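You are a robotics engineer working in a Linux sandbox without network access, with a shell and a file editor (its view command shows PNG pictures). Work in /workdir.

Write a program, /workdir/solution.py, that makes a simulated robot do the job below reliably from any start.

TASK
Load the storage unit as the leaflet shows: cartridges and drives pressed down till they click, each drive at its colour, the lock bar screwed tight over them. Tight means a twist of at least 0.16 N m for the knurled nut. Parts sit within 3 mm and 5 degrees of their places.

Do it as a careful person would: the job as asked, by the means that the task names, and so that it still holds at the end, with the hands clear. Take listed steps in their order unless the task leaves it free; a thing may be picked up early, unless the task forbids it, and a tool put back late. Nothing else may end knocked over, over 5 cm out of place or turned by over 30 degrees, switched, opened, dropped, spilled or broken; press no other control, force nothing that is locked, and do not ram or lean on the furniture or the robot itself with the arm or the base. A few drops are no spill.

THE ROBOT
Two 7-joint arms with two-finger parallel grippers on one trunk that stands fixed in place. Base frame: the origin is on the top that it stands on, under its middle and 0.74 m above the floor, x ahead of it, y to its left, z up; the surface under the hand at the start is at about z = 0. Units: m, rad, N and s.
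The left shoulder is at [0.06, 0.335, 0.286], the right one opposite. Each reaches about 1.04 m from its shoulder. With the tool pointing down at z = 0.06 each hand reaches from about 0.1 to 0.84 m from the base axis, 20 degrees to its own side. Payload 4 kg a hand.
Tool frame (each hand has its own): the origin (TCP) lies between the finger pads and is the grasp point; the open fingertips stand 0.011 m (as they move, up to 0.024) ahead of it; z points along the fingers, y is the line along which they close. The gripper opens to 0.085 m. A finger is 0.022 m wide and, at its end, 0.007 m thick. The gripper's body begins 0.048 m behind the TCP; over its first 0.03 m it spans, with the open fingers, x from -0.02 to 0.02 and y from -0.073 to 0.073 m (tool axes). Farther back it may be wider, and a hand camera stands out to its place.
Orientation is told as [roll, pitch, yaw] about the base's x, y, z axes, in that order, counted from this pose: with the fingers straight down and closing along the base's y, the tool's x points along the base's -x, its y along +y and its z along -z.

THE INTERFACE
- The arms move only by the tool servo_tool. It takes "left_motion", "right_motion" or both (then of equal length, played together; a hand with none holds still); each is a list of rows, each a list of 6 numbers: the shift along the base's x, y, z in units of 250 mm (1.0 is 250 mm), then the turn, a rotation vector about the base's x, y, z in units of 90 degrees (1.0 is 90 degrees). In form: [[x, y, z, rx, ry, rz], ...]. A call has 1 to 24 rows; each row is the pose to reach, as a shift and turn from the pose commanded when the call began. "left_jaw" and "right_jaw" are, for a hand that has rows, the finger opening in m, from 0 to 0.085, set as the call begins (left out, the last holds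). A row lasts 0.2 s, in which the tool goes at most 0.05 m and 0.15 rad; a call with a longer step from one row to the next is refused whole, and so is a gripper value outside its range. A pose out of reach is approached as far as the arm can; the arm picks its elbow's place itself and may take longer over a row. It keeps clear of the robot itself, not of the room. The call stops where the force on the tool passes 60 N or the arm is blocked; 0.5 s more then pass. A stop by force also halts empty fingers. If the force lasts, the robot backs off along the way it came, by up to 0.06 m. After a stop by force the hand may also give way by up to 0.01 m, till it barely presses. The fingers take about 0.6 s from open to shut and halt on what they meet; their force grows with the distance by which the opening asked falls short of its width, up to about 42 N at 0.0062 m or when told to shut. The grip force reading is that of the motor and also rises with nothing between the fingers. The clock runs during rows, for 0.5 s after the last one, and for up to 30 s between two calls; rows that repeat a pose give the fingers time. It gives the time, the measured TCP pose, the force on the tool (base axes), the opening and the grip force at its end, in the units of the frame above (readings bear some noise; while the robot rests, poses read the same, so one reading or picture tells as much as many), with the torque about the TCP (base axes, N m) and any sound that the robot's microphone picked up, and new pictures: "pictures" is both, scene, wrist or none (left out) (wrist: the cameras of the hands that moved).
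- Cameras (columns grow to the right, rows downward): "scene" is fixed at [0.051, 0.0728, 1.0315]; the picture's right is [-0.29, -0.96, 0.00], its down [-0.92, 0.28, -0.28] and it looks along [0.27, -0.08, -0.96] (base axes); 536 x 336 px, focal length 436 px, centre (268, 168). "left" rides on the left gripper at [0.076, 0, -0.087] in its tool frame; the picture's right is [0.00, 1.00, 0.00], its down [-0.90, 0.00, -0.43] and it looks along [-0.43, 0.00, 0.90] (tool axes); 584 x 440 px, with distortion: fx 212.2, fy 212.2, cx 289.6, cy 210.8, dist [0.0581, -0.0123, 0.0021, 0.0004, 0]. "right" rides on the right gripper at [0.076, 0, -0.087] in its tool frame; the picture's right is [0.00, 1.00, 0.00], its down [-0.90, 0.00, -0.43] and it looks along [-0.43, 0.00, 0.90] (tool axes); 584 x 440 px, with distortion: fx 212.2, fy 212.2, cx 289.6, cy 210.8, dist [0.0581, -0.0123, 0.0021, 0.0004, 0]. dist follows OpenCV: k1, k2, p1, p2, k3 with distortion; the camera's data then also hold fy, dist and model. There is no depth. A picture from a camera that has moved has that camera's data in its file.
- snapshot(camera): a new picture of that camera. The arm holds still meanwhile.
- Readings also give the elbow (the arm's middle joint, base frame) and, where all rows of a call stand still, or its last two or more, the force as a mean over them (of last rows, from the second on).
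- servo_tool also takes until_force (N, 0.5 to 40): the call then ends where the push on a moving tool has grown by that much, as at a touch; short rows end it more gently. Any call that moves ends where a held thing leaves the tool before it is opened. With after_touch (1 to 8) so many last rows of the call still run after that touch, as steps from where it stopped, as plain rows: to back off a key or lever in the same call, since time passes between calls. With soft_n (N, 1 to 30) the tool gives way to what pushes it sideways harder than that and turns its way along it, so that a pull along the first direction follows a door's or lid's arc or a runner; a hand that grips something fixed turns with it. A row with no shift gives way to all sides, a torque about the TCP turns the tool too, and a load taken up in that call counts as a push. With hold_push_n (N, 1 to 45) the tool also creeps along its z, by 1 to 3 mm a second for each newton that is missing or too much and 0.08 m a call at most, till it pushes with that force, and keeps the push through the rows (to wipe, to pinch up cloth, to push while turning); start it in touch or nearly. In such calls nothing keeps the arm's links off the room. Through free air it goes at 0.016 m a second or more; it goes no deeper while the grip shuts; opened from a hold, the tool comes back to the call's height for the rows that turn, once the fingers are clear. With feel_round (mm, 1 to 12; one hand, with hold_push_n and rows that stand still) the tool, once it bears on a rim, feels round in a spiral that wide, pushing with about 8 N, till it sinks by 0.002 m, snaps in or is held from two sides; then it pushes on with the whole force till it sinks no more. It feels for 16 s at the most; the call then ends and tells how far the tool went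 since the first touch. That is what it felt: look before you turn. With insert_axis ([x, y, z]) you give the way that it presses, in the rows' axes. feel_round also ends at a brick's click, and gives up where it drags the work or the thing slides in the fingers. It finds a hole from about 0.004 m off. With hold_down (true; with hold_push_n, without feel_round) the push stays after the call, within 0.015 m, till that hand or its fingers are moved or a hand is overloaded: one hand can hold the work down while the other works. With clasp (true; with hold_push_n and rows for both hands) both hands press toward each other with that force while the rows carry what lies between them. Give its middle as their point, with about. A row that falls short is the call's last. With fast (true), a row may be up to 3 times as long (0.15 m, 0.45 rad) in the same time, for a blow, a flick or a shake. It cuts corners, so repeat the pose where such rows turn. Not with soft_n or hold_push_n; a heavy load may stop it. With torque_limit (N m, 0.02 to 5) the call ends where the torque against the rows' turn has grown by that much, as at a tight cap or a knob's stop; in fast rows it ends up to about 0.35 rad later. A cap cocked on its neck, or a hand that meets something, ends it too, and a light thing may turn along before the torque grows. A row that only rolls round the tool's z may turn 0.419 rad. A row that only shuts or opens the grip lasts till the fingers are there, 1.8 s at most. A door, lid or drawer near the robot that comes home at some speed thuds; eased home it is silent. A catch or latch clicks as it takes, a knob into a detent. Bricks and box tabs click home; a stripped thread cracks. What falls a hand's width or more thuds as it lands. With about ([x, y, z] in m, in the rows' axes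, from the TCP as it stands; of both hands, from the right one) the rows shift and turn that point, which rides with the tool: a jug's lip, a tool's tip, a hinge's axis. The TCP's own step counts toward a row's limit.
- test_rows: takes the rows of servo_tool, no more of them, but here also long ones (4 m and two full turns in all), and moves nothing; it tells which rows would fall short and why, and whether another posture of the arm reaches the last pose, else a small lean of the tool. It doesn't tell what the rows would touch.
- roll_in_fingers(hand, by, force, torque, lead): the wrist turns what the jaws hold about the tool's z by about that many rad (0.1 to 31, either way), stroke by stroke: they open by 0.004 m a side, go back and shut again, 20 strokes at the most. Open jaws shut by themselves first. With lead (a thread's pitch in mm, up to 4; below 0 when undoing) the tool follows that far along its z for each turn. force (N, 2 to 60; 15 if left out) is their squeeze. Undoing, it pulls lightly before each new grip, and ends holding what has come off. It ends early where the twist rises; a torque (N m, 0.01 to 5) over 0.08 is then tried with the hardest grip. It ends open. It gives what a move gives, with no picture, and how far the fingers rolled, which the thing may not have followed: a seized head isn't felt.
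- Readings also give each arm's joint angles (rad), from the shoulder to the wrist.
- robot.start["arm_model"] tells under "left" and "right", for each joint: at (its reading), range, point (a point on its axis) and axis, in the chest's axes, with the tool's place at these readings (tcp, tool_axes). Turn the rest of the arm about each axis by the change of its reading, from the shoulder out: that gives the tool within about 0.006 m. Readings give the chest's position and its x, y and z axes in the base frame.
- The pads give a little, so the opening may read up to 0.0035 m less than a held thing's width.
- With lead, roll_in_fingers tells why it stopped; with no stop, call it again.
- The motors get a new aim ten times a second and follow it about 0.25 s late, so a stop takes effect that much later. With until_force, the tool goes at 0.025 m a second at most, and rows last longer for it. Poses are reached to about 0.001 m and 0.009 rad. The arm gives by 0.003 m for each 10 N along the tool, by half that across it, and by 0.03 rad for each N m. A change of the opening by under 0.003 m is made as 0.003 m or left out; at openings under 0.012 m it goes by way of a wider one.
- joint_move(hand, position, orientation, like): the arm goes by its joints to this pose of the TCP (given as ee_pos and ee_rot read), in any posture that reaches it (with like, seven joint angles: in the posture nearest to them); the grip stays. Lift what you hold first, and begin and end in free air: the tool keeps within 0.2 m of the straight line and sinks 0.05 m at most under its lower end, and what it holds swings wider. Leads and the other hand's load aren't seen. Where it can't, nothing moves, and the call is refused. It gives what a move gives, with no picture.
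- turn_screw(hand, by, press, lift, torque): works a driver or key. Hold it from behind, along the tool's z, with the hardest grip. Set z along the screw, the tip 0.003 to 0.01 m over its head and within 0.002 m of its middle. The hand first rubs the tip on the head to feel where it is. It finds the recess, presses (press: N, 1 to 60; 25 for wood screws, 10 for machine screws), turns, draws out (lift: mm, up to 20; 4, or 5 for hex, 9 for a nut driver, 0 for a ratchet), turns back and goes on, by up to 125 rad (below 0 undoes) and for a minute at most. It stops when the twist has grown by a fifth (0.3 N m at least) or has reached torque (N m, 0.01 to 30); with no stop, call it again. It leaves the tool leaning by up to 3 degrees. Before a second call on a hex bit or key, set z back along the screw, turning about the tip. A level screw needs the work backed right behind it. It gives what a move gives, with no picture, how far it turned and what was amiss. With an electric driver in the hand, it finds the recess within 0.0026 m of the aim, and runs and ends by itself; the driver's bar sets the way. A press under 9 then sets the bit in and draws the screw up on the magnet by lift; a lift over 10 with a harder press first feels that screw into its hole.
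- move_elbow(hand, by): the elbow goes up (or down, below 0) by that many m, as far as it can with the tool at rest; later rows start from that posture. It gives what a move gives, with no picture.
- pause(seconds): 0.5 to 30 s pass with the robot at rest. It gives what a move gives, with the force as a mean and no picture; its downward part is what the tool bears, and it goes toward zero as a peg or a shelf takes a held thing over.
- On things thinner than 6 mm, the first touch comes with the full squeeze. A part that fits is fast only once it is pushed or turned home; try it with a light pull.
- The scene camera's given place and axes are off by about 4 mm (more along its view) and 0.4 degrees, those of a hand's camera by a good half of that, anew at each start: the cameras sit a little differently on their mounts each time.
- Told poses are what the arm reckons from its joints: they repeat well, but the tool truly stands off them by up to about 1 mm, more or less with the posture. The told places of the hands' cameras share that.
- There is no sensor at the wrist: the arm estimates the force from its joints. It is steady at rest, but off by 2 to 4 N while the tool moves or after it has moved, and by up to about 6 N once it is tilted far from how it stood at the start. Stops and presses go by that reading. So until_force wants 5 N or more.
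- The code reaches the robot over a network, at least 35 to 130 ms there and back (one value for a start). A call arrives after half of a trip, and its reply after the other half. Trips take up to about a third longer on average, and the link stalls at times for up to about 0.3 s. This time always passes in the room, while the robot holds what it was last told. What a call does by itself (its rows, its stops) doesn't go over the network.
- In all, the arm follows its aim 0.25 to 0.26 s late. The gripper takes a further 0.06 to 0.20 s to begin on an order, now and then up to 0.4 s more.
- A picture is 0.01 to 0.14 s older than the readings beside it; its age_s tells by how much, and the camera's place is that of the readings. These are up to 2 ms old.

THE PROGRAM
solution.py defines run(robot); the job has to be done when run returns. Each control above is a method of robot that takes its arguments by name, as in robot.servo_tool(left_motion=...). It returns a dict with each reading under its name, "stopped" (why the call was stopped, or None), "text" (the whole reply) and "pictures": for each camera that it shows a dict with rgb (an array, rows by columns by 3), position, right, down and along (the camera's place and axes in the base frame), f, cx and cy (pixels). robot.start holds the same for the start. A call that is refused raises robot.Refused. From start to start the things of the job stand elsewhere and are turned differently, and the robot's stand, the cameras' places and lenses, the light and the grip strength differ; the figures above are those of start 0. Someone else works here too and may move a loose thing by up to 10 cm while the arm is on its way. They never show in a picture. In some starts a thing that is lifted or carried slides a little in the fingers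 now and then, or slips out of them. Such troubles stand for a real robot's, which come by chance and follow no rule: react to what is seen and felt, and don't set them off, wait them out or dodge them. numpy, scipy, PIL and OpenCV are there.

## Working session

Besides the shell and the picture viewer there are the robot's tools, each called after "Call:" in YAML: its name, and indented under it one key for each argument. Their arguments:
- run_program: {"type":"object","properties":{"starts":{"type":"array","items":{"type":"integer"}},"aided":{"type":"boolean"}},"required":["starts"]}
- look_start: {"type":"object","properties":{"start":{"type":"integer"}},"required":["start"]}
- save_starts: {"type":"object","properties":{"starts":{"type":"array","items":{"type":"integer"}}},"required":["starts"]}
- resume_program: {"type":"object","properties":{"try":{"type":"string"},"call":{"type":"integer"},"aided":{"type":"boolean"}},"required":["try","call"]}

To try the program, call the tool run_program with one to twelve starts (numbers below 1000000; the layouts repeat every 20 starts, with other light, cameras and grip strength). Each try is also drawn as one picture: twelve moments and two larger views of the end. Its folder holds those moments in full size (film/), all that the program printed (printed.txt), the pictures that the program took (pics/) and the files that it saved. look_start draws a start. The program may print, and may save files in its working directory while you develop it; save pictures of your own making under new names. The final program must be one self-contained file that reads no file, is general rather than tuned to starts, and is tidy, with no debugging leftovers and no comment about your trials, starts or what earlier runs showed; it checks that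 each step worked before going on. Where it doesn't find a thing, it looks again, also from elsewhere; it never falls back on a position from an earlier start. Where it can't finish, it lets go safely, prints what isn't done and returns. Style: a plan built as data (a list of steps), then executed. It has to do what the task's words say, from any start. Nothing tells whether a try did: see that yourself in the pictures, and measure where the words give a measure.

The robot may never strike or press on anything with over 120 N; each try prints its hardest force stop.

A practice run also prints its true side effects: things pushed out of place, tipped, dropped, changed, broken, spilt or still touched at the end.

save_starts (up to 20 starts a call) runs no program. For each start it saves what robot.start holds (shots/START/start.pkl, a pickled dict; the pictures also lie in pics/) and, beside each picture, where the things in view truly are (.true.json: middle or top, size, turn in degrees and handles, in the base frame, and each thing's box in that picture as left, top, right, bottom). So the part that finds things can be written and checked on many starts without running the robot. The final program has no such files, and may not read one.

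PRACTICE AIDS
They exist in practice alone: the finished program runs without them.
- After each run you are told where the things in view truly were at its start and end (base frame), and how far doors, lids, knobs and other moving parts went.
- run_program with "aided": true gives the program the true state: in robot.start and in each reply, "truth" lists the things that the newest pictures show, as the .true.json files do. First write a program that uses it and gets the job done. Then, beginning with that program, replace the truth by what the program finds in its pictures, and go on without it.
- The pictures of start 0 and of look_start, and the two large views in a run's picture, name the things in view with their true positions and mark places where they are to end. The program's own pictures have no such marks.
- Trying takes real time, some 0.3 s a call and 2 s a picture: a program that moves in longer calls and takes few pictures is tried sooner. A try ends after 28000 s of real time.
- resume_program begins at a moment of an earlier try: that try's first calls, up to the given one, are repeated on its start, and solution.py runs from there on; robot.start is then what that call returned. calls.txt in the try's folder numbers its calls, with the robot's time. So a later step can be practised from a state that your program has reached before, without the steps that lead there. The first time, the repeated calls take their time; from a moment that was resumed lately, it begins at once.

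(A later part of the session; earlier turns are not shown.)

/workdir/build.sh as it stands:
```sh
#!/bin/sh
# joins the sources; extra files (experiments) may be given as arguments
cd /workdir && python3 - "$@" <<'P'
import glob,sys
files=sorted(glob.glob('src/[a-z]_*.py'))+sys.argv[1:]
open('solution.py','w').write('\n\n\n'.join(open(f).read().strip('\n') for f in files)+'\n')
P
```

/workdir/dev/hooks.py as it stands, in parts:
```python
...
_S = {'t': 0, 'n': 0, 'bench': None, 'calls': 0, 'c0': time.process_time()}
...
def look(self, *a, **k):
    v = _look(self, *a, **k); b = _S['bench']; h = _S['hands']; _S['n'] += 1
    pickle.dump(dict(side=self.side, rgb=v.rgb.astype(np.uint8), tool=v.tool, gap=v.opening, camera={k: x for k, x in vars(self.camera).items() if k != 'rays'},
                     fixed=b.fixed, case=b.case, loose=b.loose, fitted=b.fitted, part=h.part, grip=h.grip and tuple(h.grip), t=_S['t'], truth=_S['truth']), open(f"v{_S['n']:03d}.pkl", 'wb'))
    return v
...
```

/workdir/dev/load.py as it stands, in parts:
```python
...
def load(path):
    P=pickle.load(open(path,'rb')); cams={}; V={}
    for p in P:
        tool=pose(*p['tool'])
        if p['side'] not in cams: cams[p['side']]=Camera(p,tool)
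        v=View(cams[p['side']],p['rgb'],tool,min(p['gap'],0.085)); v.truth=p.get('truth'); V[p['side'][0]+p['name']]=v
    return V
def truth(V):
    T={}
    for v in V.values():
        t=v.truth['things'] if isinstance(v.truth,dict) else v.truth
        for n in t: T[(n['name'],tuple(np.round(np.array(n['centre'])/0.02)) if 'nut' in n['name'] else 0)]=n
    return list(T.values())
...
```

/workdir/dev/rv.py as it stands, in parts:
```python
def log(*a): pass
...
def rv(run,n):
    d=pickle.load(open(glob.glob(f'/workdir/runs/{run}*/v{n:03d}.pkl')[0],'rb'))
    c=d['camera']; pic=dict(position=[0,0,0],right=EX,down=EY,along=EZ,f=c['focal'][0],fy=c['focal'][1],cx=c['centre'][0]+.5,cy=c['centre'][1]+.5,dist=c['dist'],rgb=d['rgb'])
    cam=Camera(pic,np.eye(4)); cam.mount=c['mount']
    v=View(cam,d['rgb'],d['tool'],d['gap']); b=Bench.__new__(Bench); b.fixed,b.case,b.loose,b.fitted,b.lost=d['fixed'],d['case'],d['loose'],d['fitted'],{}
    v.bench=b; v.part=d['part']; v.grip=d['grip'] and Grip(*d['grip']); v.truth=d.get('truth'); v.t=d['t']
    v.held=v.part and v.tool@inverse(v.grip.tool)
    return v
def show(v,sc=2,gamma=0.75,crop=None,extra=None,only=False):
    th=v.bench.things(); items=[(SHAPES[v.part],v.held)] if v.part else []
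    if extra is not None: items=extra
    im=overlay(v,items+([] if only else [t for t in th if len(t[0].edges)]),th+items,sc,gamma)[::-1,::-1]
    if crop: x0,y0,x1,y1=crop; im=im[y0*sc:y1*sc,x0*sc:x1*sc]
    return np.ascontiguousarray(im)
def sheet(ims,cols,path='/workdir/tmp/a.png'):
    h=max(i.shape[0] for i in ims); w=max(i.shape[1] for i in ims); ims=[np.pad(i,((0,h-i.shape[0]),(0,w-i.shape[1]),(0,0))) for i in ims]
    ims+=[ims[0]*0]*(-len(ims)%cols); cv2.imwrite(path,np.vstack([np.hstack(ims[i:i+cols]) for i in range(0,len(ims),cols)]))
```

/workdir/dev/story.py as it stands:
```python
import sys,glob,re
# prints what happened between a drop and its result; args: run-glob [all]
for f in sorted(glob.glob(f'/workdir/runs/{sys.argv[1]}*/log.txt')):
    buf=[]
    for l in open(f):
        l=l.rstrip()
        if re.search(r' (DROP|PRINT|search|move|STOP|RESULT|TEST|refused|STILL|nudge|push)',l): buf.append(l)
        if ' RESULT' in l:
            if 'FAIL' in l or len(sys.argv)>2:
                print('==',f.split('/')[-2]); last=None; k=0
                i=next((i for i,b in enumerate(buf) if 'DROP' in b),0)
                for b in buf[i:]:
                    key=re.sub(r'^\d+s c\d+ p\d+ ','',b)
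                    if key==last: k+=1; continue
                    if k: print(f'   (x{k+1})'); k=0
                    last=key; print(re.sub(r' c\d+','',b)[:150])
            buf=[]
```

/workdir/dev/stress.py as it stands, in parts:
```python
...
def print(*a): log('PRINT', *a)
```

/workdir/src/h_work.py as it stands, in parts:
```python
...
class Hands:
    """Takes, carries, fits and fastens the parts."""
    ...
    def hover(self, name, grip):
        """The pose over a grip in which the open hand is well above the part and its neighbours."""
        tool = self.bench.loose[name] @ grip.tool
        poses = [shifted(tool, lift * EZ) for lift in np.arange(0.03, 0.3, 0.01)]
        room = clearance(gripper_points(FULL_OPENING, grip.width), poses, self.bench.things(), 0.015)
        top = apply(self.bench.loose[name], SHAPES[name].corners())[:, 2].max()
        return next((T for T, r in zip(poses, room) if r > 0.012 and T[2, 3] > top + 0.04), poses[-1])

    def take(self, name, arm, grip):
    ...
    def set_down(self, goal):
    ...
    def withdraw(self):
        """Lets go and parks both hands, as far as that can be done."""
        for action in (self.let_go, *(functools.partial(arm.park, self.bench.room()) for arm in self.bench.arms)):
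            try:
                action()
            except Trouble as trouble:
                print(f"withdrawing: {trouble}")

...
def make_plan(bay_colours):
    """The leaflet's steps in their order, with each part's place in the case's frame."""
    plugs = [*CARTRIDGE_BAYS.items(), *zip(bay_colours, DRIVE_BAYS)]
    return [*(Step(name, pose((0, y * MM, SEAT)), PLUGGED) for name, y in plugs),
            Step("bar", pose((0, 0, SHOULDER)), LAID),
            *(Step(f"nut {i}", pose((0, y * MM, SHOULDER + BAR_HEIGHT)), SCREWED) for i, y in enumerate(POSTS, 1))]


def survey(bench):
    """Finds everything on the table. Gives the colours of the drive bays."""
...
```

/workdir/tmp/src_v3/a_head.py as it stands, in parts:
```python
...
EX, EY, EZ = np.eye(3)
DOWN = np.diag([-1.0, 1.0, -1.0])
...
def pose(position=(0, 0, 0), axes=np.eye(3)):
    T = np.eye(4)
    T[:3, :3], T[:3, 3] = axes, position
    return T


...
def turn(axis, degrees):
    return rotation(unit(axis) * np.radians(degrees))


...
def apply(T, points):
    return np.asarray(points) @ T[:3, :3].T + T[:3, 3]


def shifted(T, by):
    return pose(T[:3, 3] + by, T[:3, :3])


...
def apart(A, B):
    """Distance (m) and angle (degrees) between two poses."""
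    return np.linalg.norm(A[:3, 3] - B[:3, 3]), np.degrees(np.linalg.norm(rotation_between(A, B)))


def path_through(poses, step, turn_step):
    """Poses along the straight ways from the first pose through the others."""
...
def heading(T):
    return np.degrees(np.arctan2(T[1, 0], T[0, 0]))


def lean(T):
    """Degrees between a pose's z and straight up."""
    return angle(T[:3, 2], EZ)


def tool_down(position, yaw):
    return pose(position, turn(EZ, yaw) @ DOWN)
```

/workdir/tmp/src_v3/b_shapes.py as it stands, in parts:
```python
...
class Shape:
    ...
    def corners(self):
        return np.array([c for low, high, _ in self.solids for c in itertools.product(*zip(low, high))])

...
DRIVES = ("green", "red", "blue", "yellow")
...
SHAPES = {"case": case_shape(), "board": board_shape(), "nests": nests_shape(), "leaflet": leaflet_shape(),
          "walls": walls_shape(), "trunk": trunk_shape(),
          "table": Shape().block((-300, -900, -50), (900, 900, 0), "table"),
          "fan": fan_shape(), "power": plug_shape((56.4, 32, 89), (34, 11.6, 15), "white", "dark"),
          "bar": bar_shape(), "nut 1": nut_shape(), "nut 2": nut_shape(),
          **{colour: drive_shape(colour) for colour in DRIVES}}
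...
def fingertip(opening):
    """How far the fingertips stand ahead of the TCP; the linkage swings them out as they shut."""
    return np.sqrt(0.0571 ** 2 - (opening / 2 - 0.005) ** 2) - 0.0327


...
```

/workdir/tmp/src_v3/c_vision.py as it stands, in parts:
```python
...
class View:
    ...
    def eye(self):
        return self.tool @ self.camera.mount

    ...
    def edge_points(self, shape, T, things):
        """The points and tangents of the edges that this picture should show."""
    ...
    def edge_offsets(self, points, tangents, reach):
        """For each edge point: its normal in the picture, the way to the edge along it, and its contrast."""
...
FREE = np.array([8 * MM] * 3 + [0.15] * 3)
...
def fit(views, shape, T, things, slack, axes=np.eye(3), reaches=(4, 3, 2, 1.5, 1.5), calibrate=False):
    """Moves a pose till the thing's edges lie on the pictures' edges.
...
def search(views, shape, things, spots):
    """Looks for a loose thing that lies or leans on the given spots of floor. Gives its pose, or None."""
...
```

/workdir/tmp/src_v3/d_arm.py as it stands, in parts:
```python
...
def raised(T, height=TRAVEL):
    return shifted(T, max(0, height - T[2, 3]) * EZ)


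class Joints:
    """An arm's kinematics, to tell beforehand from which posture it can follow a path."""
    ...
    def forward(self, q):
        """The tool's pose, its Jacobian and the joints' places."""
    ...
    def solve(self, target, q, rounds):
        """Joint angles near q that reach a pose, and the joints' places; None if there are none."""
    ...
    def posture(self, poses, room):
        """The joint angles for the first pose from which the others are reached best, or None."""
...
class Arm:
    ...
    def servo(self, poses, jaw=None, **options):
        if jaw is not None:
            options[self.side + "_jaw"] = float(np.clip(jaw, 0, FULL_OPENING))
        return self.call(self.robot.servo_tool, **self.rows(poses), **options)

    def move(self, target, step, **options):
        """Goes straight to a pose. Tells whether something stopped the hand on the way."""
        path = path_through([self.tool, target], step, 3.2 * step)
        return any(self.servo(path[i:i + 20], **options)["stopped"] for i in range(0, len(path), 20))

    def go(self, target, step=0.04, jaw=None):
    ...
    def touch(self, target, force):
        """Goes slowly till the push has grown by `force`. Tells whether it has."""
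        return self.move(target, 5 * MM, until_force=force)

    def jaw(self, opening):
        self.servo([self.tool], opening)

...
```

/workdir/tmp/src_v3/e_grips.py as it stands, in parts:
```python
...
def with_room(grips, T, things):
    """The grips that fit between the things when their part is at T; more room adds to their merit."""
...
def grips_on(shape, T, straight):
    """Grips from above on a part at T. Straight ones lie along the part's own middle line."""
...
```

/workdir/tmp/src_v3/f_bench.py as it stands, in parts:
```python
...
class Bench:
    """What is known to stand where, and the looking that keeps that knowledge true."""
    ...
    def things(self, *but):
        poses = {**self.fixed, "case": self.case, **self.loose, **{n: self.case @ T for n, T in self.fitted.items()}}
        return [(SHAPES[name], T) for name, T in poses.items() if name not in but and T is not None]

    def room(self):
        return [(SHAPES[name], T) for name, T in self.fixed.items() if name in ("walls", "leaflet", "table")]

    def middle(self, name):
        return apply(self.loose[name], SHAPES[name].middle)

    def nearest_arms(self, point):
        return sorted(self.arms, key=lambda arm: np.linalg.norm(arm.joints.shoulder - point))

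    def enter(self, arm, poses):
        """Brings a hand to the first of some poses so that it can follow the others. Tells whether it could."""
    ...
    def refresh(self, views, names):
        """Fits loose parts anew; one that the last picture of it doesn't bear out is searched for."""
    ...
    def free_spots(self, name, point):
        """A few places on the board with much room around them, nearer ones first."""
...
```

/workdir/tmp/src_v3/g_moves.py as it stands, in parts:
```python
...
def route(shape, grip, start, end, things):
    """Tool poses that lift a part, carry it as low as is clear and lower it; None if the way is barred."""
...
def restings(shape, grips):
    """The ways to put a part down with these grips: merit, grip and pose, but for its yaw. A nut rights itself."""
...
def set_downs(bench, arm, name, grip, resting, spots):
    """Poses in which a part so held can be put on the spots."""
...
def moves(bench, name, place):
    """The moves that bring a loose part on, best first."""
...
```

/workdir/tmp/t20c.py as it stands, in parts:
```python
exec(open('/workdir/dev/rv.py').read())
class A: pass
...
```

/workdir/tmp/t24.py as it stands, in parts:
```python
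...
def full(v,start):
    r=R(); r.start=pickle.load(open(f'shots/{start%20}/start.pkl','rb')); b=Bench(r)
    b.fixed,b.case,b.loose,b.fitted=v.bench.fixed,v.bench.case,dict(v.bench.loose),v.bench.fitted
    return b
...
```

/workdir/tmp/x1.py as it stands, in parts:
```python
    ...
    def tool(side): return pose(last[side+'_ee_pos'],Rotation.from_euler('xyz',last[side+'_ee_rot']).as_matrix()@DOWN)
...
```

```bash
cd /workdir; grep -h "in place" runs/015*/log.txt runs/013*/log.txt | awk '{n=$6; s=$NF; print n, s}' | sort | awk '{a[$1]=a[$1]" "$2} END{for(k in a) print k":"a[k]}' | sed 's/0\././g' | cut -c1-420; cat > tmp/x.py <<'E'
exec(open('dev/rv.py').read())
vs=[rv('015_start100',41),rv('015_start103',52),rv('015_start102',197),rv('015_start107',43),rv('015_start109',144),rv('015_start111',122)]
sheet([show(v,1,extra=[],only=True) for v in vs],3)
E
python3 tmp/x.py
```

```text
fan: .218 .226 .232 .240 .254 .255 .259 .261 .261 .265 .275 .279 .284 .285 .329 .780 .849 .852 .870 .875 .879 .885 .890 .891 .903 .925 .954
nut: .233 .235 .240 .261 .267 .276 .278 .282 .294 .294 .295 .354 .805 .806 .810 .816 .818 .823 .837 .854 .863 .864 .865 .867 .880 .885 .897 .908 .908 .908 .912 .915 .919 .920 .923 .928 .935 .943
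red: .321 .385 .440 .441 .447 .466 .470 .472 .483 .498 .503 .505 .512 .513 .517 .521 .526 .529 .530 .530 .532 .533 .533 .534 .536 .536 .542 .543 .548 .555 .564 .566 .575 .578 .584 .591 .600 .625 .630 .693 .767 .796 .821 .839 .854 .858 .869 .878 .884 .920 .928
yellow: .206 .210 .215 .241 .257 .260 .266 .273 .309 .626 .654 .690 .718 .745 .749 .764 .793 .804 .810 .836 .851
power: .247 .254 .274 .275 .277 .291 .296 .303 .303 .315 .347 .682 .704 .792 .793 .803 .822 .827 .853 .857 .876 .892 .924
green: .211 .219 .223 .230 .233 .235 .242 .258 .258 .654 .654 .670 .728 .729 .780 .782 .799 .803 .811 .822 .875
blue: .293 .296 .303 .317 .338 .350 .399 .408 .442 .460 .710 .743 .748 .801 .821 .831 .834 .843 .852 .864 .895 .904 .917
bar: .273 .275 .297 .301 .301 .308 .310 .312 .338 .827 .860 .874 .884 .889 .903 .908 .917 .917 .922 .943 .945
```

View /workdir/tmp/a.png

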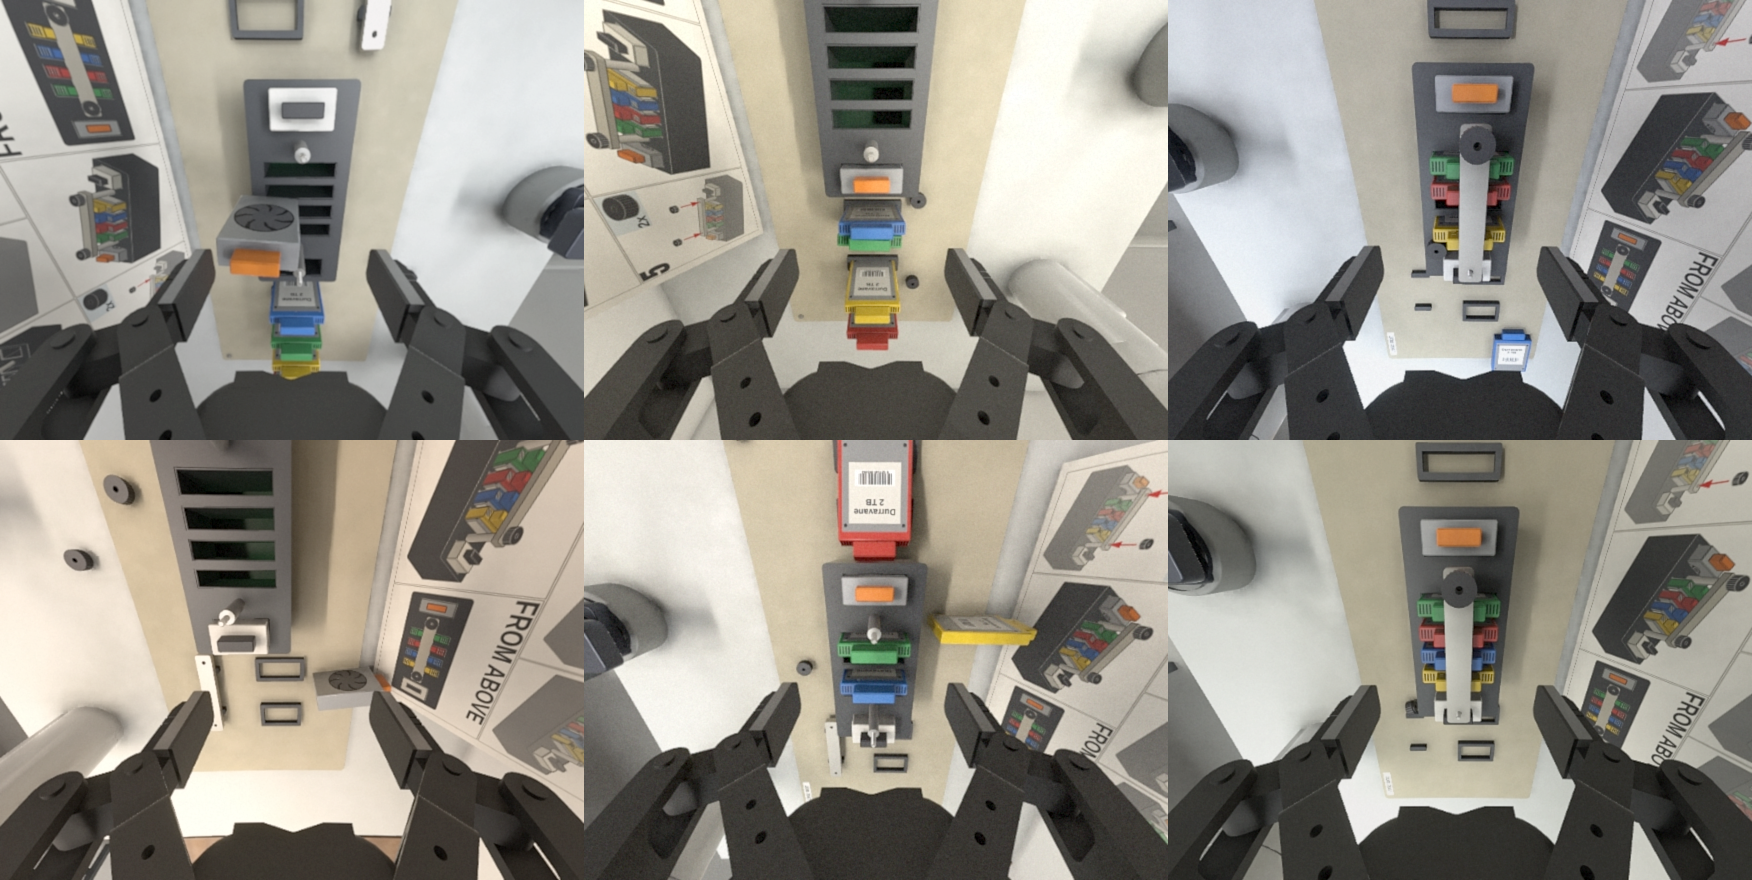

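```bash
cd /workdir && cat > dev/mkfallen.py <<'E'
# collects the searches for fallen parts, with a reference pose from the truth; args: run globs
exec(open('/workdir/dev/rv.py').read())
import re
DB='/workdir/tmp/fallen.pkl'
D=pickle.load(open(DB,'rb')) if os.path.exists(DB) else {}
def truths(v,name): return [t for t in (v.truth['things'] if isinstance(v.truth,dict) else v.truth or []) if name.split()[0] in t['name']]
def reference(V,name,t,things):
    sh=SHAPES[name]; c=np.array(t['centre']); Ps=[]
    for az in range(0,360,10 if t['tilt']>2 and t['tilt']<178 else 360):
        for spin in range(0,1 if sh.round else 180,10):
            R=turn(EZ,az)@turn(EY,t['tilt'])@turn(EZ,spin); Ps.append(pose(c-R@sh.middle,R))
    Ps=np.array(Ps); sc=[]
    for T in Ps:
        s=[]
        for v in V:
            p,tg=v.edge_points(sh,T,[])
            if len(p)>5: _,o,cn=v.edge_offsets(p[::2],tg[::2],3); s+=list((cn>8)*np.exp(-o**2/4))
        sc.append(np.mean(s) if s else 0)
    F=[fit(V,sh,Ps[i],things,FREE*[.25,.25,.25,1,1,1]) for i in np.argsort(sc)[::-1][:25]]
    return max(F,key=lambda f:f[1]-100*max(0,np.linalg.norm(apply(f[0],sh.middle)-c)-0.003)-0.03*max(0,abs(lean(f[0])-t['tilt'])-3))
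for pat in sys.argv[1:]:
  for f in sorted(glob.glob(f'/workdir/runs/{pat}*/log.txt')):
    run=f.split('/')[-2]; prev=0; fallen=None; sets=[]; events=[]
    for l in open(f):
        p=int(l.split()[2][1:]); m=re.search(r'PRINT (.*): (it slipped|the \w+ hand was stopped)',l)
        if m: fallen=m[1]; sets=[]; events.append((fallen,sets))
        m=re.search(r'search (nut \d|\w+) (.*)',l)
        if m and m[1]==fallen and p-prev>=2 and len(sets)<4: sets.append(list(range(prev+1,p+1)))
        m=re.search(r'in place (nut \d|\w+)',l)
        if m and m[1]==fallen and not sets: sets.append(list(range(p-2,p+1)))
        if ' move ' in l or 'RESULT' in l: fallen=None
        prev=p
    for name,sets in events:
        if not sets or (run,sets[0][0]) in D: continue
        V=[rv(run,n) for s in sets[:3] for n in s]; b=V[0].bench; b.fitted.pop(name,None); b.loose.pop(name,None)
        known=[apply(T,s.middle) for s,T in b.things() if s.round]
        ts=[t for v in V for t in truths(v,name) if not SHAPES[name].round or all(np.linalg.norm(k-t['centre'])>0.012 for k in known)]
        if not ts: print(run,name,'no truth'); continue
        T,sup=reference(V,name,ts[0],b.things())
        D[run,sets[0][0]]=dict(name=name,sets=sets,T=T,sup=sup,truth=ts[0])
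        print(run[4:],sets[0][0],name,ts[0]['centre'],ts[0]['tilt'],'|',f'{np.linalg.norm(apply(T,SHAPES[name].middle)-ts[0]["centre"])*1e3:.0f}mm',round(lean(T)),round(sup,2),flush=True)
        pickle.dump(D,open(DB,'wb'))
E
(timeout 3000 python3 dev/mkfallen.py 011 012 013 015 > tmp/mkfallen.log 2>&1 &); sleep 5; cat > solution.py <<'E'
import numpy as np
def run(robot):
    r=robot.start
    print(r['text'])
E
grep -n "" runs/015_start103/calls.txt | awk '$2>1615 && $2<1640'
```

```text
779:779 1615.9 s joint_move
780:780 1616.0 s test_rows
781:781 1616.8 s servo_tool
782:782 1618.3 s servo_tool
783:783 1619.1 s servo_tool
784:784 1620.4 s servo_tool
785:785 1621.2 s servo_tool
786:786 1621.9 s servo_tool
787:787 1625.3 s servo_tool
788:788 1626.5 s servo_tool
789:789 1627.7 s servo_tool
790:790 1628.7 s servo_tool
791:791 1633.8 s servo_tool
792:792 1633.9 s test_rows
793:793 1634.0 s test_rows
794:794 1634.1 s test_rows
795:795 1635.3 s servo_tool
796:796 1636.0 s servo_tool
797:797 1637.2 s servo_tool
798:798 1638.2 s servo_tool
799:799 1639.2 s servo_tool
```

```bash
cd /workdir && cat > tmp/x.py <<'E'
__name__='x'
exec(open('tmp/t24.py').read())
v=rv('015_start103',134); b=full(v,103); name='yellow'
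step=[s for s in make_plan(DRIVES) if s.part==name][0]
m=next(m for m in moves(b,name,step.place) if m.arm.joints.posture(m.poses,b.room()) is not None)
J=m.arm.joints; q=J.posture(m.poses,b.room()); print(m.arm.side,m.grip.kind,m.goal[:3,3],q)
for T in path_through(m.poses,0.05,0.2):
    q,pts=J.solve(T,q,6); print(T[:3,3],round(180-lean(T)),round(heading(T@pose(axes=DOWN))),q,pts[3])
pickle.dump(m.poses,open('tmp/poses103.pkl','wb')); print(np.array(m.poses).round(5).tolist())
E
python3 tmp/x.py | cut -c1-1500; cat tmp/mkfallen.log
```

```text
left (2, -60) [0.475 0.242 0.006] [ 0.867  0.511  0.919  1.521  0.114  1.397 -1.783]
[0.475 0.349 0.251] 30 -79 [ 0.862  0.558  0.902  1.623  0.086  1.268 -1.814] [0.213 0.163 0.64 ]
[0.475 0.349 0.203] 30 -79 [ 0.838  0.63   0.87   1.691  0.045  1.144 -1.828] [0.234 0.148 0.623]
[0.475 0.349 0.154] 30 -79 [ 0.816  0.701  0.838  1.759  0.004  1.021 -1.844] [0.254 0.135 0.604]
[0.475 0.349 0.105] 30 -79 [ 0.787  0.787  0.794  1.8   -0.043  0.906 -1.854] [0.278 0.122 0.579]
[0.475 0.349 0.057] 30 -79 [ 0.757  0.88   0.746  1.823 -0.091  0.801 -1.864] [0.302 0.111 0.55 ]
[0.475 0.349 0.087] 30 -79 [ 0.776  0.823  0.776  1.805 -0.061  0.869 -1.857] [0.287 0.117 0.569]
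[0.475 0.349 0.118] 30 -79 [ 0.794  0.767  0.805  1.786 -0.032  0.938 -1.85 ] [0.272 0.125 0.586]
[0.474 0.337 0.118] 19 -76 [ 0.702  0.652  0.742  1.85  -0.132  0.854 -1.771] [0.262 0.168 0.618]
[0.473 0.325 0.118] 8 -74 [ 0.57   0.552  0.649  1.922 -0.263  0.767 -1.651] [0.252 0.215 0.642]
[0.472 0.313 0.118] 5 -72 [ 0.385  0.478  0.517  1.997 -0.445  0.691 -1.467] [0.244 0.262 0.658]
[0.471 0.301 0.118] 15 -71 [ 0.153  0.444  0.351  2.071 -0.688  0.645 -1.207] [0.241 0.308 0.665]
[0.471 0.289 0.118] 27 -69 [-0.093  0.456  0.182  2.143 -0.97   0.652 -0.888] [0.245 0.353 0.663]
[0.47  0.278 0.118] 38 -67 [-0.304  0.519  0.053  2.208 -1.229  0.724 -0.57 ] [0.258 0.398 0.651]
[0.469 0.266 0.118] 49 -64 [-0.461  0.628 -0.023  2.263 -1.418  0.849 -0.297] [0.279 0.445 0.626]
[0.468 0.254 0.118] 60 -60 [-0.573  0.777 -0.071  2.3   -1.529  0.999 -0.079] [0.304 0.494 0.586]
[0.468 0.254 0.093] 60 -60 [-0.572  0.857 -0.069  2.296 -1.574  0.993  0.012] [0.324 0.506 0.562]
[0.468 0.254 0.068] 60 -60 [-0.571  0.936 -0.067  2.283 -1.613  0.993  0.091] [0.342 0.517 0.536]
[0.468 0.254 0.115] 60 -60 [-0.576  0.789 -0.075  2.299 -1.536  0.995 -0.066] [0.307 0.497 0.582]
[0.468 0.254 0.161] 60 -60 [-0.58   0.643 -0.08   2.295 -1.448  1.011 -0.242] [0.268 0.473 0.623]
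[0.468 0.254 0.207] 60 -60 [-0.582  0.503 -0.081  2.271 -1.358  1.046 -0.43 ] [0.226 0.446 0.655]
[0.468 0.254 0.254] 60 -60 [-0.582  0.376 -0.078  2.226 -1.275  1.097 -0.617] [0.185 0.419 0.677]
[0.468 0.254 0.3  ] 60 -60 [-0.581  0.265 -0.074  2.163 -1.203  1.161 -0.795] [0.149 0.395 0.692]
[[[-0.16638, 0.98137, -0.09606, 0.47491], [0.84989, 0.19212, 0.49069, 0.34894], [0.5, 0.0, -0.86603, 0.3], [0.0, 0.0, 0.0, 1.0]], [[-0.16638, 0.98137, -0.09606, 0.47491], [0.84989, 0.19212, 0.49069, 0.34894], [0.5, 0.0, -0.86603, 0.0566], [0.0, 0.0, 0.0, 1.0]], [[-0.16638, 0.98137, -0.09606, 0.47491], [0.84989, 0.19212, 0.49069, 0.34894], [0.5, 0.0, -0.86603, 0.11817], [0.0, 0.0, 0.0, 1.0]], [[-0.25, 0.86603, 0.43301, 0.46802], [0.43301, 0.5, -0.75, 0.25372], [-0.86603, 0.0, -0.5, 0.11817], [0.0, 0.0, 0.0, 1.0]], [[-0.25, 0.86603, 0.43301, 0.46802], [0.43301, 0.5, -0.75, 0.25372], [-0.86603, 0.0, -0.5, 0.06817], [0.0, 0.0, 0.0, 1.0]], [[-0.25, 0.86603, 0.43301, 0.46802], [0.43301, 0.5, -0.75, 0.25372], [-0.86603, 0.0, -0.5, 0.3], [0.0, 0.0, 0.0, 1.0]]]
```

```bash
cd /workdir && cat > dev/exp_drag.py <<'E'
def _true(name):
    t = _S['truth']; t = t['things'] if isinstance(t, dict) else t
    return [(x['centre'], x['yaw'], x['tilt']) for x in t or [] if name.split()[0] in x['name']]
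def run(robot):
    warnings.filterwarnings("ignore", "Gimbal lock")
    hands = Hands(Bench(robot)); b = hands.bench
    plan = make_plan(survey(b))
    def drag(name, by, push, yaw):
        sh = SHAPES[name]; T = b.loose[name]; top = apply(T, sh.corners())[:, 2].max(); m = b.middle(name)
        arm = b.nearest_arms(m)[0]
        a = tool_down((m[0], m[1], top + fingertip(0)), arm.sign * yaw); c = shifted(a, by)
        if not b.enter(arm, [raised(a), a, c]): return log('no way', name)
        arm.go(shifted(a, 0.1 * EZ), jaw=0.085); arm.look(); log('before', name, _true(name))
        arm.go(shifted(a, 0.015 * EZ), jaw=0); arm.jaw(0)
        met = arm.touch(shifted(a, -0.01 * EZ), 6); log('touch', met, (arm.tool - a)[:3, 3] * 1e3)
        s = arm.tool
        r = arm.servo(path_through([arm.tool, shifted(arm.tool, by)], 0.006, 1), hold_push_n=push)
        log('dragged', push, by, (arm.tool - s)[:3, 3] * 1e3, r[arm.side + '_wrist_force'], r['stopped'])
        arm.go(shifted(arm.tool, 0.02 * EZ), 0.01); arm.go(shifted(arm.tool, 0.08 * EZ), jaw=0.085)
        v = arm.look(); log('after', name, _true(name))
        b.loose[name] = shifted(T, by); b.refresh([v], [name])
    for name, by, push in (('power', (0, -0.05, 0), 6), ('power', (-0.03, 0.03, 0), 12), ('nut 1', (0.0, 0.04, 0), 8), ('nut 2', (0.0, -0.04, 0), 8)):
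        try: drag(name, np.array(by), push, 60)
        except Exception as e: log('EXC', repr(e))
    for name, rest in (('red', turn(EX, 90)), ('bar', np.eye(3))):
        try:
            sh = SHAPES[name]; T = b.loose[name]
            grips = with_room(grips_on(sh, T, False), T, b.things(name)); done = False
            for merit, grip, resting in sorted(restings(sh, grips), key=lambda r: -r[0]):
                if abs(resting[2, :3] @ rest[2]) < 0.9: continue
                arm = b.nearest_arms(b.middle(name))[0]
                for goal in set_downs(b, arm, name, grip, resting, b.free_spots(name, b.middle(name))):
                    poses = route(sh, grip, T @ grip.tool, goal @ grip.tool, b.things(name))
                    if poses and b.enter(arm, [raised(poses[1]), *poses]):
                        arm.go(hands.hover(name, grip), jaw=0.085); hands.take(name, arm, grip); hands.set_down(goal); done = True; break
                if done: break
            drag(name, np.array((-0.04, 0, 0)), 6, 60); drag(name, np.array((0.02, 0.02, 0)), 12, 60)
        except Exception as e: log('EXC', repr(e))
    hands.withdraw()
    arm = b.arms[0]; rng = np.random.default_rng(1); data = []
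    def rand():
        return pose((rng.uniform(0.25, 0.48), rng.uniform(-0.5, -0.1), rng.uniform(0.27, 0.33)), turn(EZ, rng.uniform(-200, 60)) @ turn(EY, rng.choice([0, 30, -30, 60, -60])) @ DOWN)
    while len(data) < 25:
        A, B = rand(), rand()
        if apart(A, B)[1] > 150 or not b.enter(arm, [raised(A), A, B]): continue
        arm.go(A); q0, T0 = arm.angles, arm.tool
        st = arm.move(B, 0.03); data.append((q0, T0, B, arm.angles, arm.tool, st))
        pickle.dump(data, open('moves.pkl', 'wb'))
E
./build.sh dev/hooks.py dev/exp_drag.py; cat tmp/mkfallen.log
```

```text
start25 45 blue [0.301, 0.057, 0.065] 31 | 1mm 31 0.86
start28 63 nut 1 [0.172, -0.047, 0.013] 0 | 0mm 1 0.98
start42 29 fan [0.456, -0.412, 0.019] 90 | 1mm 90 0.87
```

Call:
run_program:
  starts: [120,125]
  aided: true

```text
start 120: the program ran to its end; ended at 701 s after 331 calls; force stops 0; side effects: none; picture: runs/016_start120/film.png
truly, at the start (base frame, m): lock bar middle [0.28, -0.25, 0.02], turned -90.0 degrees; green drive caddy middle [0.355, 0.186, 0.064], turned -90.0 degrees; red drive caddy middle [0.355, 0.29, 0.064], turned -90.0 degrees; blue drive caddy middle [0.355, 0.134, 0.064], turned -90.0 degrees; yellow drive caddy middle [0.355, 0.238, 0.064], turned -90.0 degrees; fan cartridge middle [0.45, -0.128, 0.019], turned -77.0 degrees; power cartridge middle [0.458, -0.286, 0.022], turned -54.0 degrees; knurled nut middle [0.214, 0.111, 0.013], turned -146.0 degrees; knurled nut middle [0.156, 0.144, 0.007], turned 47.0 degrees; storage case middle [0.355, -0.03, 0.078], turned -90.0 degrees; storage unit leaflet middle [0.63, -0.03, 0.133], turned -90.0 degrees; beige job board middle [0.355, -0.03, 0.008], turned -90.0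 degrees
truly, at the end (base frame, m): lock bar middle [0.355, -0.409, 0.011], turned 120.0 degrees; green drive caddy middle [0.355, 0.186, 0.064], turned -90.0 degrees; red drive caddy middle [0.35, 0.301, 0.069], turned -90.0 degrees; blue drive caddy middle [0.355, 0.134, 0.064], turned -90.0 degrees; yellow drive caddy middle [0.355, 0.238, 0.064], turned -90.0 degrees; fan cartridge middle [0.45, -0.128, 0.019], turned -72.0 degrees; power cartridge middle [0.458, -0.286, 0.022], turned -51.0 degrees; knurled nut middle [0.215, 0.111, 0.013], turned -149.0 degrees; knurled nut middle [0.156, 0.144, 0.007], turned 47.0 degrees; storage case middle [0.355, -0.03, 0.078], turned -90.0 degrees; storage unit leaflet middle [0.63, -0.03, 0.133], turned -90.0 degrees; beige job board middle [0.355, -0.03, 0.008], turned -90.0 degrees
31s survey: the right hand's pictures of the case don't agree

start 125: the program ran to its end; ended at 584 s after 252 calls; force stops 0; side effects: none; picture: runs/016_start125/film.png
truly, at the start (base frame, m): lock bar middle [0.23, -0.3, 0.02], turned -90.0 degrees; green drive caddy middle [0.305, 0.136, 0.064], turned -90.0 degrees; red drive caddy middle [0.305, 0.24, 0.064], turned -90.0 degrees; blue drive caddy middle [0.305, 0.084, 0.064], turned -90.0 degrees; yellow drive caddy middle [0.305, 0.188, 0.064], turned -90.0 degrees; fan cartridge middle [0.398, -0.183, 0.019], turned -78.0 degrees; power cartridge middle [0.411, -0.326, 0.022], turned 78.0 degrees; knurled nut middle [0.135, 0.093, 0.009], turned 116.0 degrees; knurled nut middle [0.182, -0.142, 0.013], turned 178.0 degrees; storage unit leaflet middle [0.58, -0.08, 0.133], turned -90.0 degrees; storage case middle [0.305, -0.08, 0.078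], turned -90.0 degrees; beige job board middle [0.305, -0.08, 0.008], turned -90.0 degrees
truly, at the end (base frame, m): lock bar middle [0.23, -0.3, 0.02], turned -90.0 degrees; green drive caddy middle [0.305, 0.136, 0.064], turned -90.0 degrees; red drive caddy middle [0.3, 0.24, 0.068], turned -90.0 degrees; blue drive caddy middle [0.305, 0.084, 0.064], turned -90.0 degrees; yellow drive caddy middle [0.305, 0.188, 0.064], turned -90.0 degrees; fan cartridge middle [0.398, -0.183, 0.019], turned -80.0 degrees; power cartridge middle [0.406, -0.322, 0.022], turned 79.0 degrees; knurled nut middle [0.135, 0.094, 0.009], turned 117.0 degrees; knurled nut middle [0.182, -0.142, 0.013], turned 178.0 degrees; storage unit leaflet middle [0.58, -0.08, 0.133], turned -90.0 degrees; storage case middle [0.305, -0.08, 0.078], turned -90.0 degrees; beige job board middle [0.305, -0.08, 0.008], turned -90.0 degrees
```

```bash
cd /workdir && head -8 runs/016_start120/log.txt | cut -c1-170; grep -h -E "before|dragged|after|EXC|no way|touch" runs/016*/log.txt | cut -c1-170; wc -l tmp/mkfallen.log
```

```text
9s c8 p1 find_case [0.352 0.020 -0.001] 0.167 0.668
9s c8 p1 board [0.352 0.022 -0.000] -0.030 0.726
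31s c19 p4 calibrated right [0.348 -0.018 -0.000] -0.058 0.531 3 [0.080 -0.012 -0.088]
31s c19 p4 PRINT survey: the right hand's pictures of the case don't agree
52s c23 p5 find_case [0.348 -0.042 0.000] -0.106 0.977
52s c23 p5 board [0.348 -0.042 0.000] -0.079 0.908
72s c34 p8 calibrated right [0.355 -0.030 -0.000] 0.186 0.973 3 [0.073 -0.000 -0.088]
89s c39 p9 find_case [0.353 -0.032 -0.002] 0.087 0.981
237s c85 p20 before power [[[0.458 -0.286 0.022] -54.0 90]]
241s c88 p20 touch True [0.597 -0.196 -0.280]
244s c89 p20 dragged 6 [0.000 -0.050 0.000] [-0.600 -50.6 -2.3] [0.000 0.700 -0.100] None
247s c92 p21 after power [[[0.458 -0.286 0.022] -54.0 90]]
254s c96 p22 before power [[[0.458 -0.286 0.022] -54.0 90]]
258s c99 p22 touch True [0.063 0.078 -0.281]
260s c100 p22 dragged 12 [-0.030 0.030 0.000] [-26.1 26.3 -0.100] [4.1 -8.7 12.0] None
264s c104 p23 after power [[[0.458 -0.286 0.022] -54.0 90]]
264s c104 p23 no way nut 1
275s c109 p24 before nut 2 [[[0.214 0.111 0.013] -146.0 0] [[0.156 0.144 0.007] 47.0 0]]
279s c112 p24 touch True [-0.729 0.672 0.019]
281s c113 p24 dragged 8 [0.000 -0.040 0.000] [0.600 -40.4 -6.4] [1.1 0.600 -1.1] None
284s c116 p25 after nut 2 [[[0.214 0.111 0.013] -149.0 0] [[0.156 0.144 0.007] 47.0 0]]
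300s c120 p26 before red [[[0.355 0.290 0.064] -90.0 0]]
304s c123 p26 touch True [0.145 0.065 -0.180]
306s c124 p26 dragged 6 [-0.040 0.000 0.000] [-36.8 0.100 7.9] [2.6 0.000 12.4] None
309s c128 p27 after red [[[0.350 0.290 0.068] -90.0 7]]
320s c132 p28 before red [[[0.350 0.290 0.068] -90.0 7]]
323s c135 p28 touch True [0.421 -0.135 -0.707]
325s c136 p28 dragged 12 [0.020 0.020 0.000] [18.6 20.4 5.2] [-4.6 1.7 14.8] None
328s c140 p29 after red [[[0.350 0.301 0.069] -90.0 13]]
400s c163 p31 before bar [[[0.355 -0.409 0.011] 120.0 0]]
404s c166 p31 touch True [0.605 -0.308 -0.281]
406s c167 p31 dragged 6 [-0.040 0.000 0.000] [-40.3 -0.500 -3.4] [0.100 0.100 0.700] None
409s c170 p32 after bar [[[0.355 -0.409 0.011] 120.0 0]]
418s c174 p33 before bar [[[0.355 -0.409 0.011] 120.0 0]]
421s c177 p33 touch True [-0.187 -0.233 -0.281]
423s c178 p33 dragged 12 [0.020 0.020 0.000] [20.6 20.2 -5.4] [0.700 0.200 0.700] None
426s c181 p34 after bar [[[0.355 -0.409 0.011] 120.0 0]]
225s c68 p16 before power [[[0.411 -0.326 0.022] 78.0 90]]
228s c71 p16 touch True [0.595 0.126 -0.581]
230s c72 p16 dragged 6 [0.000 -0.050 0.000] [-0.300 -48.2 -0.200] [1.5 4.6 7.4] None
234s c75 p17 after power [[[0.411 -0.326 0.022] 77.0 90]]
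240s c79 p18 before power [[[0.411 -0.326 0.022] 77.0 90]]
244s c82 p18 touch True [0.724 -0.122 -0.881]
246s c83 p18 dragged 12 [-0.030 0.030 0.000] [-26.0 28.6 0.100] [6.9 -4.9 13.4] None
250s c87 p19 after power [[[0.406 -0.322 0.022] 79.0 90]]
250s c87 p19 no way nut 1
265s c92 p20 before nut 2 [[[0.135 0.093 0.009] 116.0 12] [[0.182 -0.142 0.013] 178.0 0]]
269s c95 p20 touch True [-0.200 0.165 -1.9]
271s c96 p20 dragged 8 [0.000 -0.040 0.000] [-0.100 -40.2 -4.6] [0.500 0.600 0.500] None
274s c99 p21 after nut 2 [[[0.135 0.094 0.009] 117.0 12] [[0.182 -0.142 0.013] 178.0 0]]
288s c103 p22 before red [[[0.305 0.240 0.064] -90.0 0]]
292s c106 p22 touch True [0.425 0.243 -0.381]
294s c107 p22 dragged 6 [-0.040 0.000 0.000] [-37.6 -0.800 8.3] [2.3 0.400 11.8] None
296s c110 p23 after red [[[0.300 0.240 0.068] -90.0 7]]
296s c110 p23 EXC KeyError('red')
296s c110 p23 no way bar
296s c110 p23 no way bar
66 tmp/mkfallen.log
```

```bash
cd /workdir; cat > tmp/t27.py <<'E'
__name__='x'
exec(open('tmp/t24.py').read())
D=[]
for s in (120,125):
    r=R(); r.start=pickle.load(open(f'shots/{s%20}/start.pkl','rb')); J=Joints(r.start,'right')
    D+=[(J,*d) for d in pickle.load(open(f'runs/016_start{s}/moves.pkl','rb'))]
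for J,q0,T0,B,q1,T1,st in D[:25]:
    q=q0
    for T in path_through([J.forward(q0)[0],J.forward(q1)[0]],0.01,0.03):
        q,p=J.solve(T,q,8)
    print(q0.round(2),q1.round(2),(q-q1).round(2),((p[3]-J.forward(q1)[2][3])*1e3).round(),st)
E
python3 tmp/t27.py; awk '{print $1,$2,$3,$4,$(NF-4),$(NF-2),$(NF-1),$NF}' tmp/mkfallen.log | awk '$NF<0.75 || $(NF-2)+0>3' ; wc -l tmp/mkfallen.log; pgrep -f mkfallen
```

```text
[1.17 0.22 0.45 1.78 0.12 1.64 0.42] [ 1.39 -0.96  1.6   2.13 -0.08  1.1   1.7 ] [ 0.    0.03  0.03  0.   -0.04  0.01  0.05] [ 2.  8. 12.] False
[0.22 0.11 0.05 1.86 0.34 1.57 0.69] [ 0.59  0.48 -0.34  1.39  0.64  1.54  1.1 ] [ 0.03 -0.01  0.05  0.   -0.02 -0.01  0.02] [-5.  4.  1.] False
[-0.11  0.48 -0.8   1.62  0.13  1.67  2.69] [-0.43  0.24 -0.21  1.64  0.05  1.27  1.3 ] [ 0. -0.  0.  0. -0. -0.  0.] [0. 0. 0.] False
[ 0.64  0.   -0.22  2.04  0.56  1.22  1.23] [0.54 0.58 0.06 1.62 0.68 1.74 0.66] [ 0.01 -0.    0.01  0.   -0.   -0.    0.  ] [-1.  1. -0.] False
[-1.24  0.33  0.09  2.13 -0.65  1.61  2.72] [ 0.14  0.63 -0.59  1.19  0.04  1.86  2.52] [ 0.01 -0.    0.01  0.   -0.01 -0.    0.01] [-1.  2.  1.] False
[-0.25  0.55 -0.49  1.26 -0.04  1.83  2.55] [ 0.12  0.21 -0.06  1.85  0.04  1.61  0.05] [ 0.01 -0.    0.01  0.   -0.   -0.    0.  ] [-0.  0.  0.] False
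[-0.55  0.22  0.15  2.27 -0.89  1.45  2.6 ] [-0.08  0.1  -0.63  1.84  0.26  1.71  0.35] [-0.02  0.   -0.03 -0.    0.    0.   -0.  ] [ 1. -1. -0.] False
[-1.11  0.39 -0.01  1.94 -0.55  1.74  2.69] [-0.26  0.69 -0.43  1.43 -0.52  1.77  2.3 ] [ 0.01 -0.    0.02  0.   -0.01  0.    0.01] [-0.  3.  1.] False
[-0.3  -0.52 -0.24  2.3   0.31  1.    2.19] [-0.52  0.31 -0.36  1.52  0.11  1.32  0.46] [-0.03  0.   -0.04 -0.    0.01  0.   -0.01] [-1. -4. -1.] False
[-0.15  0.55  0.02  1.35  0.01  1.78  0.02] [ 0.16 -0.14 -0.02  2.02 -0.    1.27 -2.46] [ 0. -0.  0.  0.  0. -0. -0.] [-0. -0. -0.] False
[-1.01  0.32  0.02  2.13 -0.94  1.4   2.52] [-0.29  0.22 -0.66  1.66  0.14  1.31 -0.59] [-0.03  0.01 -0.03 -0.    0.01  0.   -0.01] [ 1. -3. -0.] False
[ 0.07  0.04 -0.29  1.91  0.01  1.19  1.04] [-0.19 -0.18  0.16  2.06  0.03  1.26  2.09] [-0.01 -0.   -0.01  0.   -0.    0.    0.  ] [ 0.  1. -0.] False
[ 0.13  0.51 -0.02  1.41 -0.18  1.72 -0.37] [-0.02  0.29 -0.31  1.47  0.09  1.4   0.94] [ 0. -0.  0.  0. -0. -0.  0.] [-0.  0.  0.] False
[-0.    0.41  0.07  1.56  0.41  1.48  0.87] [ 0.29 -0.03 -0.29  2.07  0.58  1.11  1.42] [ 0. -0.  0.  0.  0.  0. -0.] [ 0. -0. -0.] False
[ 0.14 -0.03 -0.21  2.04  0.31  0.67 -0.61] [-0.15 -0.12  0.27  1.89  0.03  1.36  0.08] [ 0.01 -0.    0.01  0.    0.    0.   -0.  ] [-0. -0. -0.] False
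[-0.63  0.2  -0.01  1.8  -0.25  1.61  2.69] [-0.03  0.28 -0.16  1.63  0.4   1.62  0.72] [-0. -0. -0.  0.  0. -0. -0.] [-0. -0.  0.] False
[ 0.4   0.63  0.4   1.2  -0.02  1.84  0.43] [ 0.48  0.35  0.51  1.63 -0.24  1.73 -0.11] [ 0.01  0.    0.02  0.   -0.    0.    0.01] [ 0.  2. -0.] False
[-0.57  0.28 -0.78  1.69  0.2   1.25  0.7 ] [-0.01  0.21 -0.92  2.43  1.68  1.06  0.7 ] [-0.01  0.   -0.01 -0.   -0.    0.    0.  ] [ 1. -1. -0.] False
[-0.17 -0.14  0.01  2.    0.    1.28  1.64] [-0.31 -0.04 -0.02  2.04 -0.11  0.61  0.19] [-0.01  0.   -0.01 -0.   -0.   -0.    0.  ] [0. 0. 0.] False
[ 0.55 -0.75  0.34  2.29  0.5   1.12  2.58] [-1.37 -0.8  -1.87  1.81  0.16  1.58  1.12] [-0.02  0.03 -0.05  0.    0.02  0.   -0.04] [ 6. -7.  9.] False
[-0.92  0.23  0.05  2.21 -1.07  1.32  2.44] [-0.71  0.29 -0.02  1.72 -0.39  1.48  2.36] [ 0.  0.  0. -0. -0.  0.  0.] [ 0.  0. -0.] False
[ 0.02  0.53  0.25  1.7  -0.73  1.84  2.61] [0.39 0.73 0.85 1.6  0.18 1.83 0.78] [ 0.    0.    0.01  0.   -0.   -0.    0.  ] [ 0.  1. -1.] False
[-0.24  0.48 -0.43  1.51 -0.02  1.67  2.71] [ 0.58  0.49 -0.05  1.3   0.04  1.88  0.02] [ 0.01 -0.    0.02  0.   -0.   -0.    0.01] [-1.  2.  0.] False
[ 0.03 -0.19  0.03  2.04  0.    1.29  1.63] [ 0.21  0.25 -0.18  1.7   0.4   1.6   0.68] [ 0. -0.  0.  0. -0. -0.  0.] [-0.  0.  0.] False
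[-0.52 -0.04  0.04  2.02  0.    1.17  0.53] [-0.18  0.23 -0.34  1.71  0.08  1.21  1.86] [-0.01  0.   -0.01 -0.    0.    0.   -0.  ] [ 0. -1. -0.] False
start104 36 fan [0.451, 0 1mm 0 0.74
start108 80 red [0.305, 22 1mm 22 0.6
66 tmp/mkfallen.log
5780
5782
```

```bash
cd /workdir && cat > tmp/x.py <<'E'
__name__='x'
exec(open('tmp/t24.py').read())
v=rv('015_start103',134); b=full(v,103); name='yellow'; print(v.tool[:3,3],b.fixed['walls'][:3,3],heading(b.fixed['walls']))
step=[s for s in make_plan(DRIVES) if s.part==name][0]
for i,m in enumerate(moves(b,name,step.place)):
    if i>12: break
    J=m.arm.joints; q=J.posture(m.poses,b.room()); E=[]
    if q is not None:
        q0=q
        for T in path_through(m.poses,0.01,0.03):
            q,pts=J.solve(T,q,6); E.append(pts[3])
    print(i,m.arm.side,m.grip.kind,m.goal[:3,3],round(heading(m.poses[3]@pose(axes=DOWN))),q is not None and (q0,max(E,key=lambda e:e[1])))
print([(rv('015_start103',n).tool[:3,3],round(180-lean(rv('015_start103',n).tool))) for n in (135,136)])
E
python3 tmp/x.py | cut -c1-250; grep -A3 "1634s" runs/015_start103/log.txt | cut -c1-420 | head -8; ls runs/015_start103/film | head -20
```

```text
[0.475 0.349 0.3  ] [ 0.355  0.022 -0.   ] 0.09318800566525412
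0 left (2, -60) [0.475 0.402 0.006] 60 False
1 left (2, -60) [0.475 0.402 0.006] -30 False
2 left (2, -60) [0.475 0.322 0.006] 60 False
3 left (2, -60) [0.475 0.242 0.006] -60 (array([ 0.867,  0.511,  0.919,  1.521,  0.114,  1.397, -1.783]), array([0.352, 0.499, 0.537]))
4 left (2, -60) [0.235 0.101 0.006] 60 False
5 left (2, -60) [0.235 0.101 0.006] 0 False
6 left (2, -45) [0.475 0.402 0.006] 60 False
7 left (2, -45) [0.475 0.402 0.006] -30 (array([ 0.949,  0.656,  0.939,  1.493,  0.241,  1.454, -1.883]), array([0.266, 0.515, 0.603]))
8 left (2, -45) [0.475 0.322 0.006] 60 False
9 left (2, -45) [0.475 0.322 0.006] -60 (array([ 0.743,  0.561,  0.551,  1.485,  0.426,  1.52 , -2.078]), array([0.243, 0.571, 0.578]))
10 left (2, -45) [0.235 0.101 0.006] 60 False
11 left (2, -45) [0.235 0.101 0.006] 30 False
12 left (2, -30) [0.475 0.402 0.006] 60 False
[(array([0.474, 0.349, 0.127]), 30), (array([0.326, 0.021, 0.22 ]), 0)]
1634s c666 p135 STOP stopped in row 17 (left hand): the arm was blocked (upper arm on something outside); the commanded pose is now the measured one
1634s c666 p135 PRINT yellow: the left hand was stopped on its way
1634s c666 p135 TEST left hand would fall short: row 3, 4 (row 3: joint 4 at its end (1 is at the shoulder); short by 0.163 m and 2.269 rad; another posture of the arm reaches the last pose)
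1634s c666 p135 TEST left hand would fall short: row 3, 4 (row 3: joint 4 at its end (1 is at the shoulder); short by 0.158 m and 1.763 rad; another posture of the arm reaches the last pose)
1637s c669 p135 STOP stopped in row 3 (left hand): the arm was blocked (upper arm on something outside); the commanded pose is now the measured one
1638s c670 p135 STOP stopped in row 2 (left hand): the arm was blocked (upper arm on something outside); the commanded pose is now the measured one
1671s c684 p138 case [-0.160 0.103 -0.060] -0.131 0.044 0.862
00_0s.png
01_69s.png
02_144s.png
03_234s.png
04_369s.png
05_563s.png
06_866s.png
07_1145s.png
08_1407s.png
09_1642s.png
10_2033s.png
11_2377s.png
```

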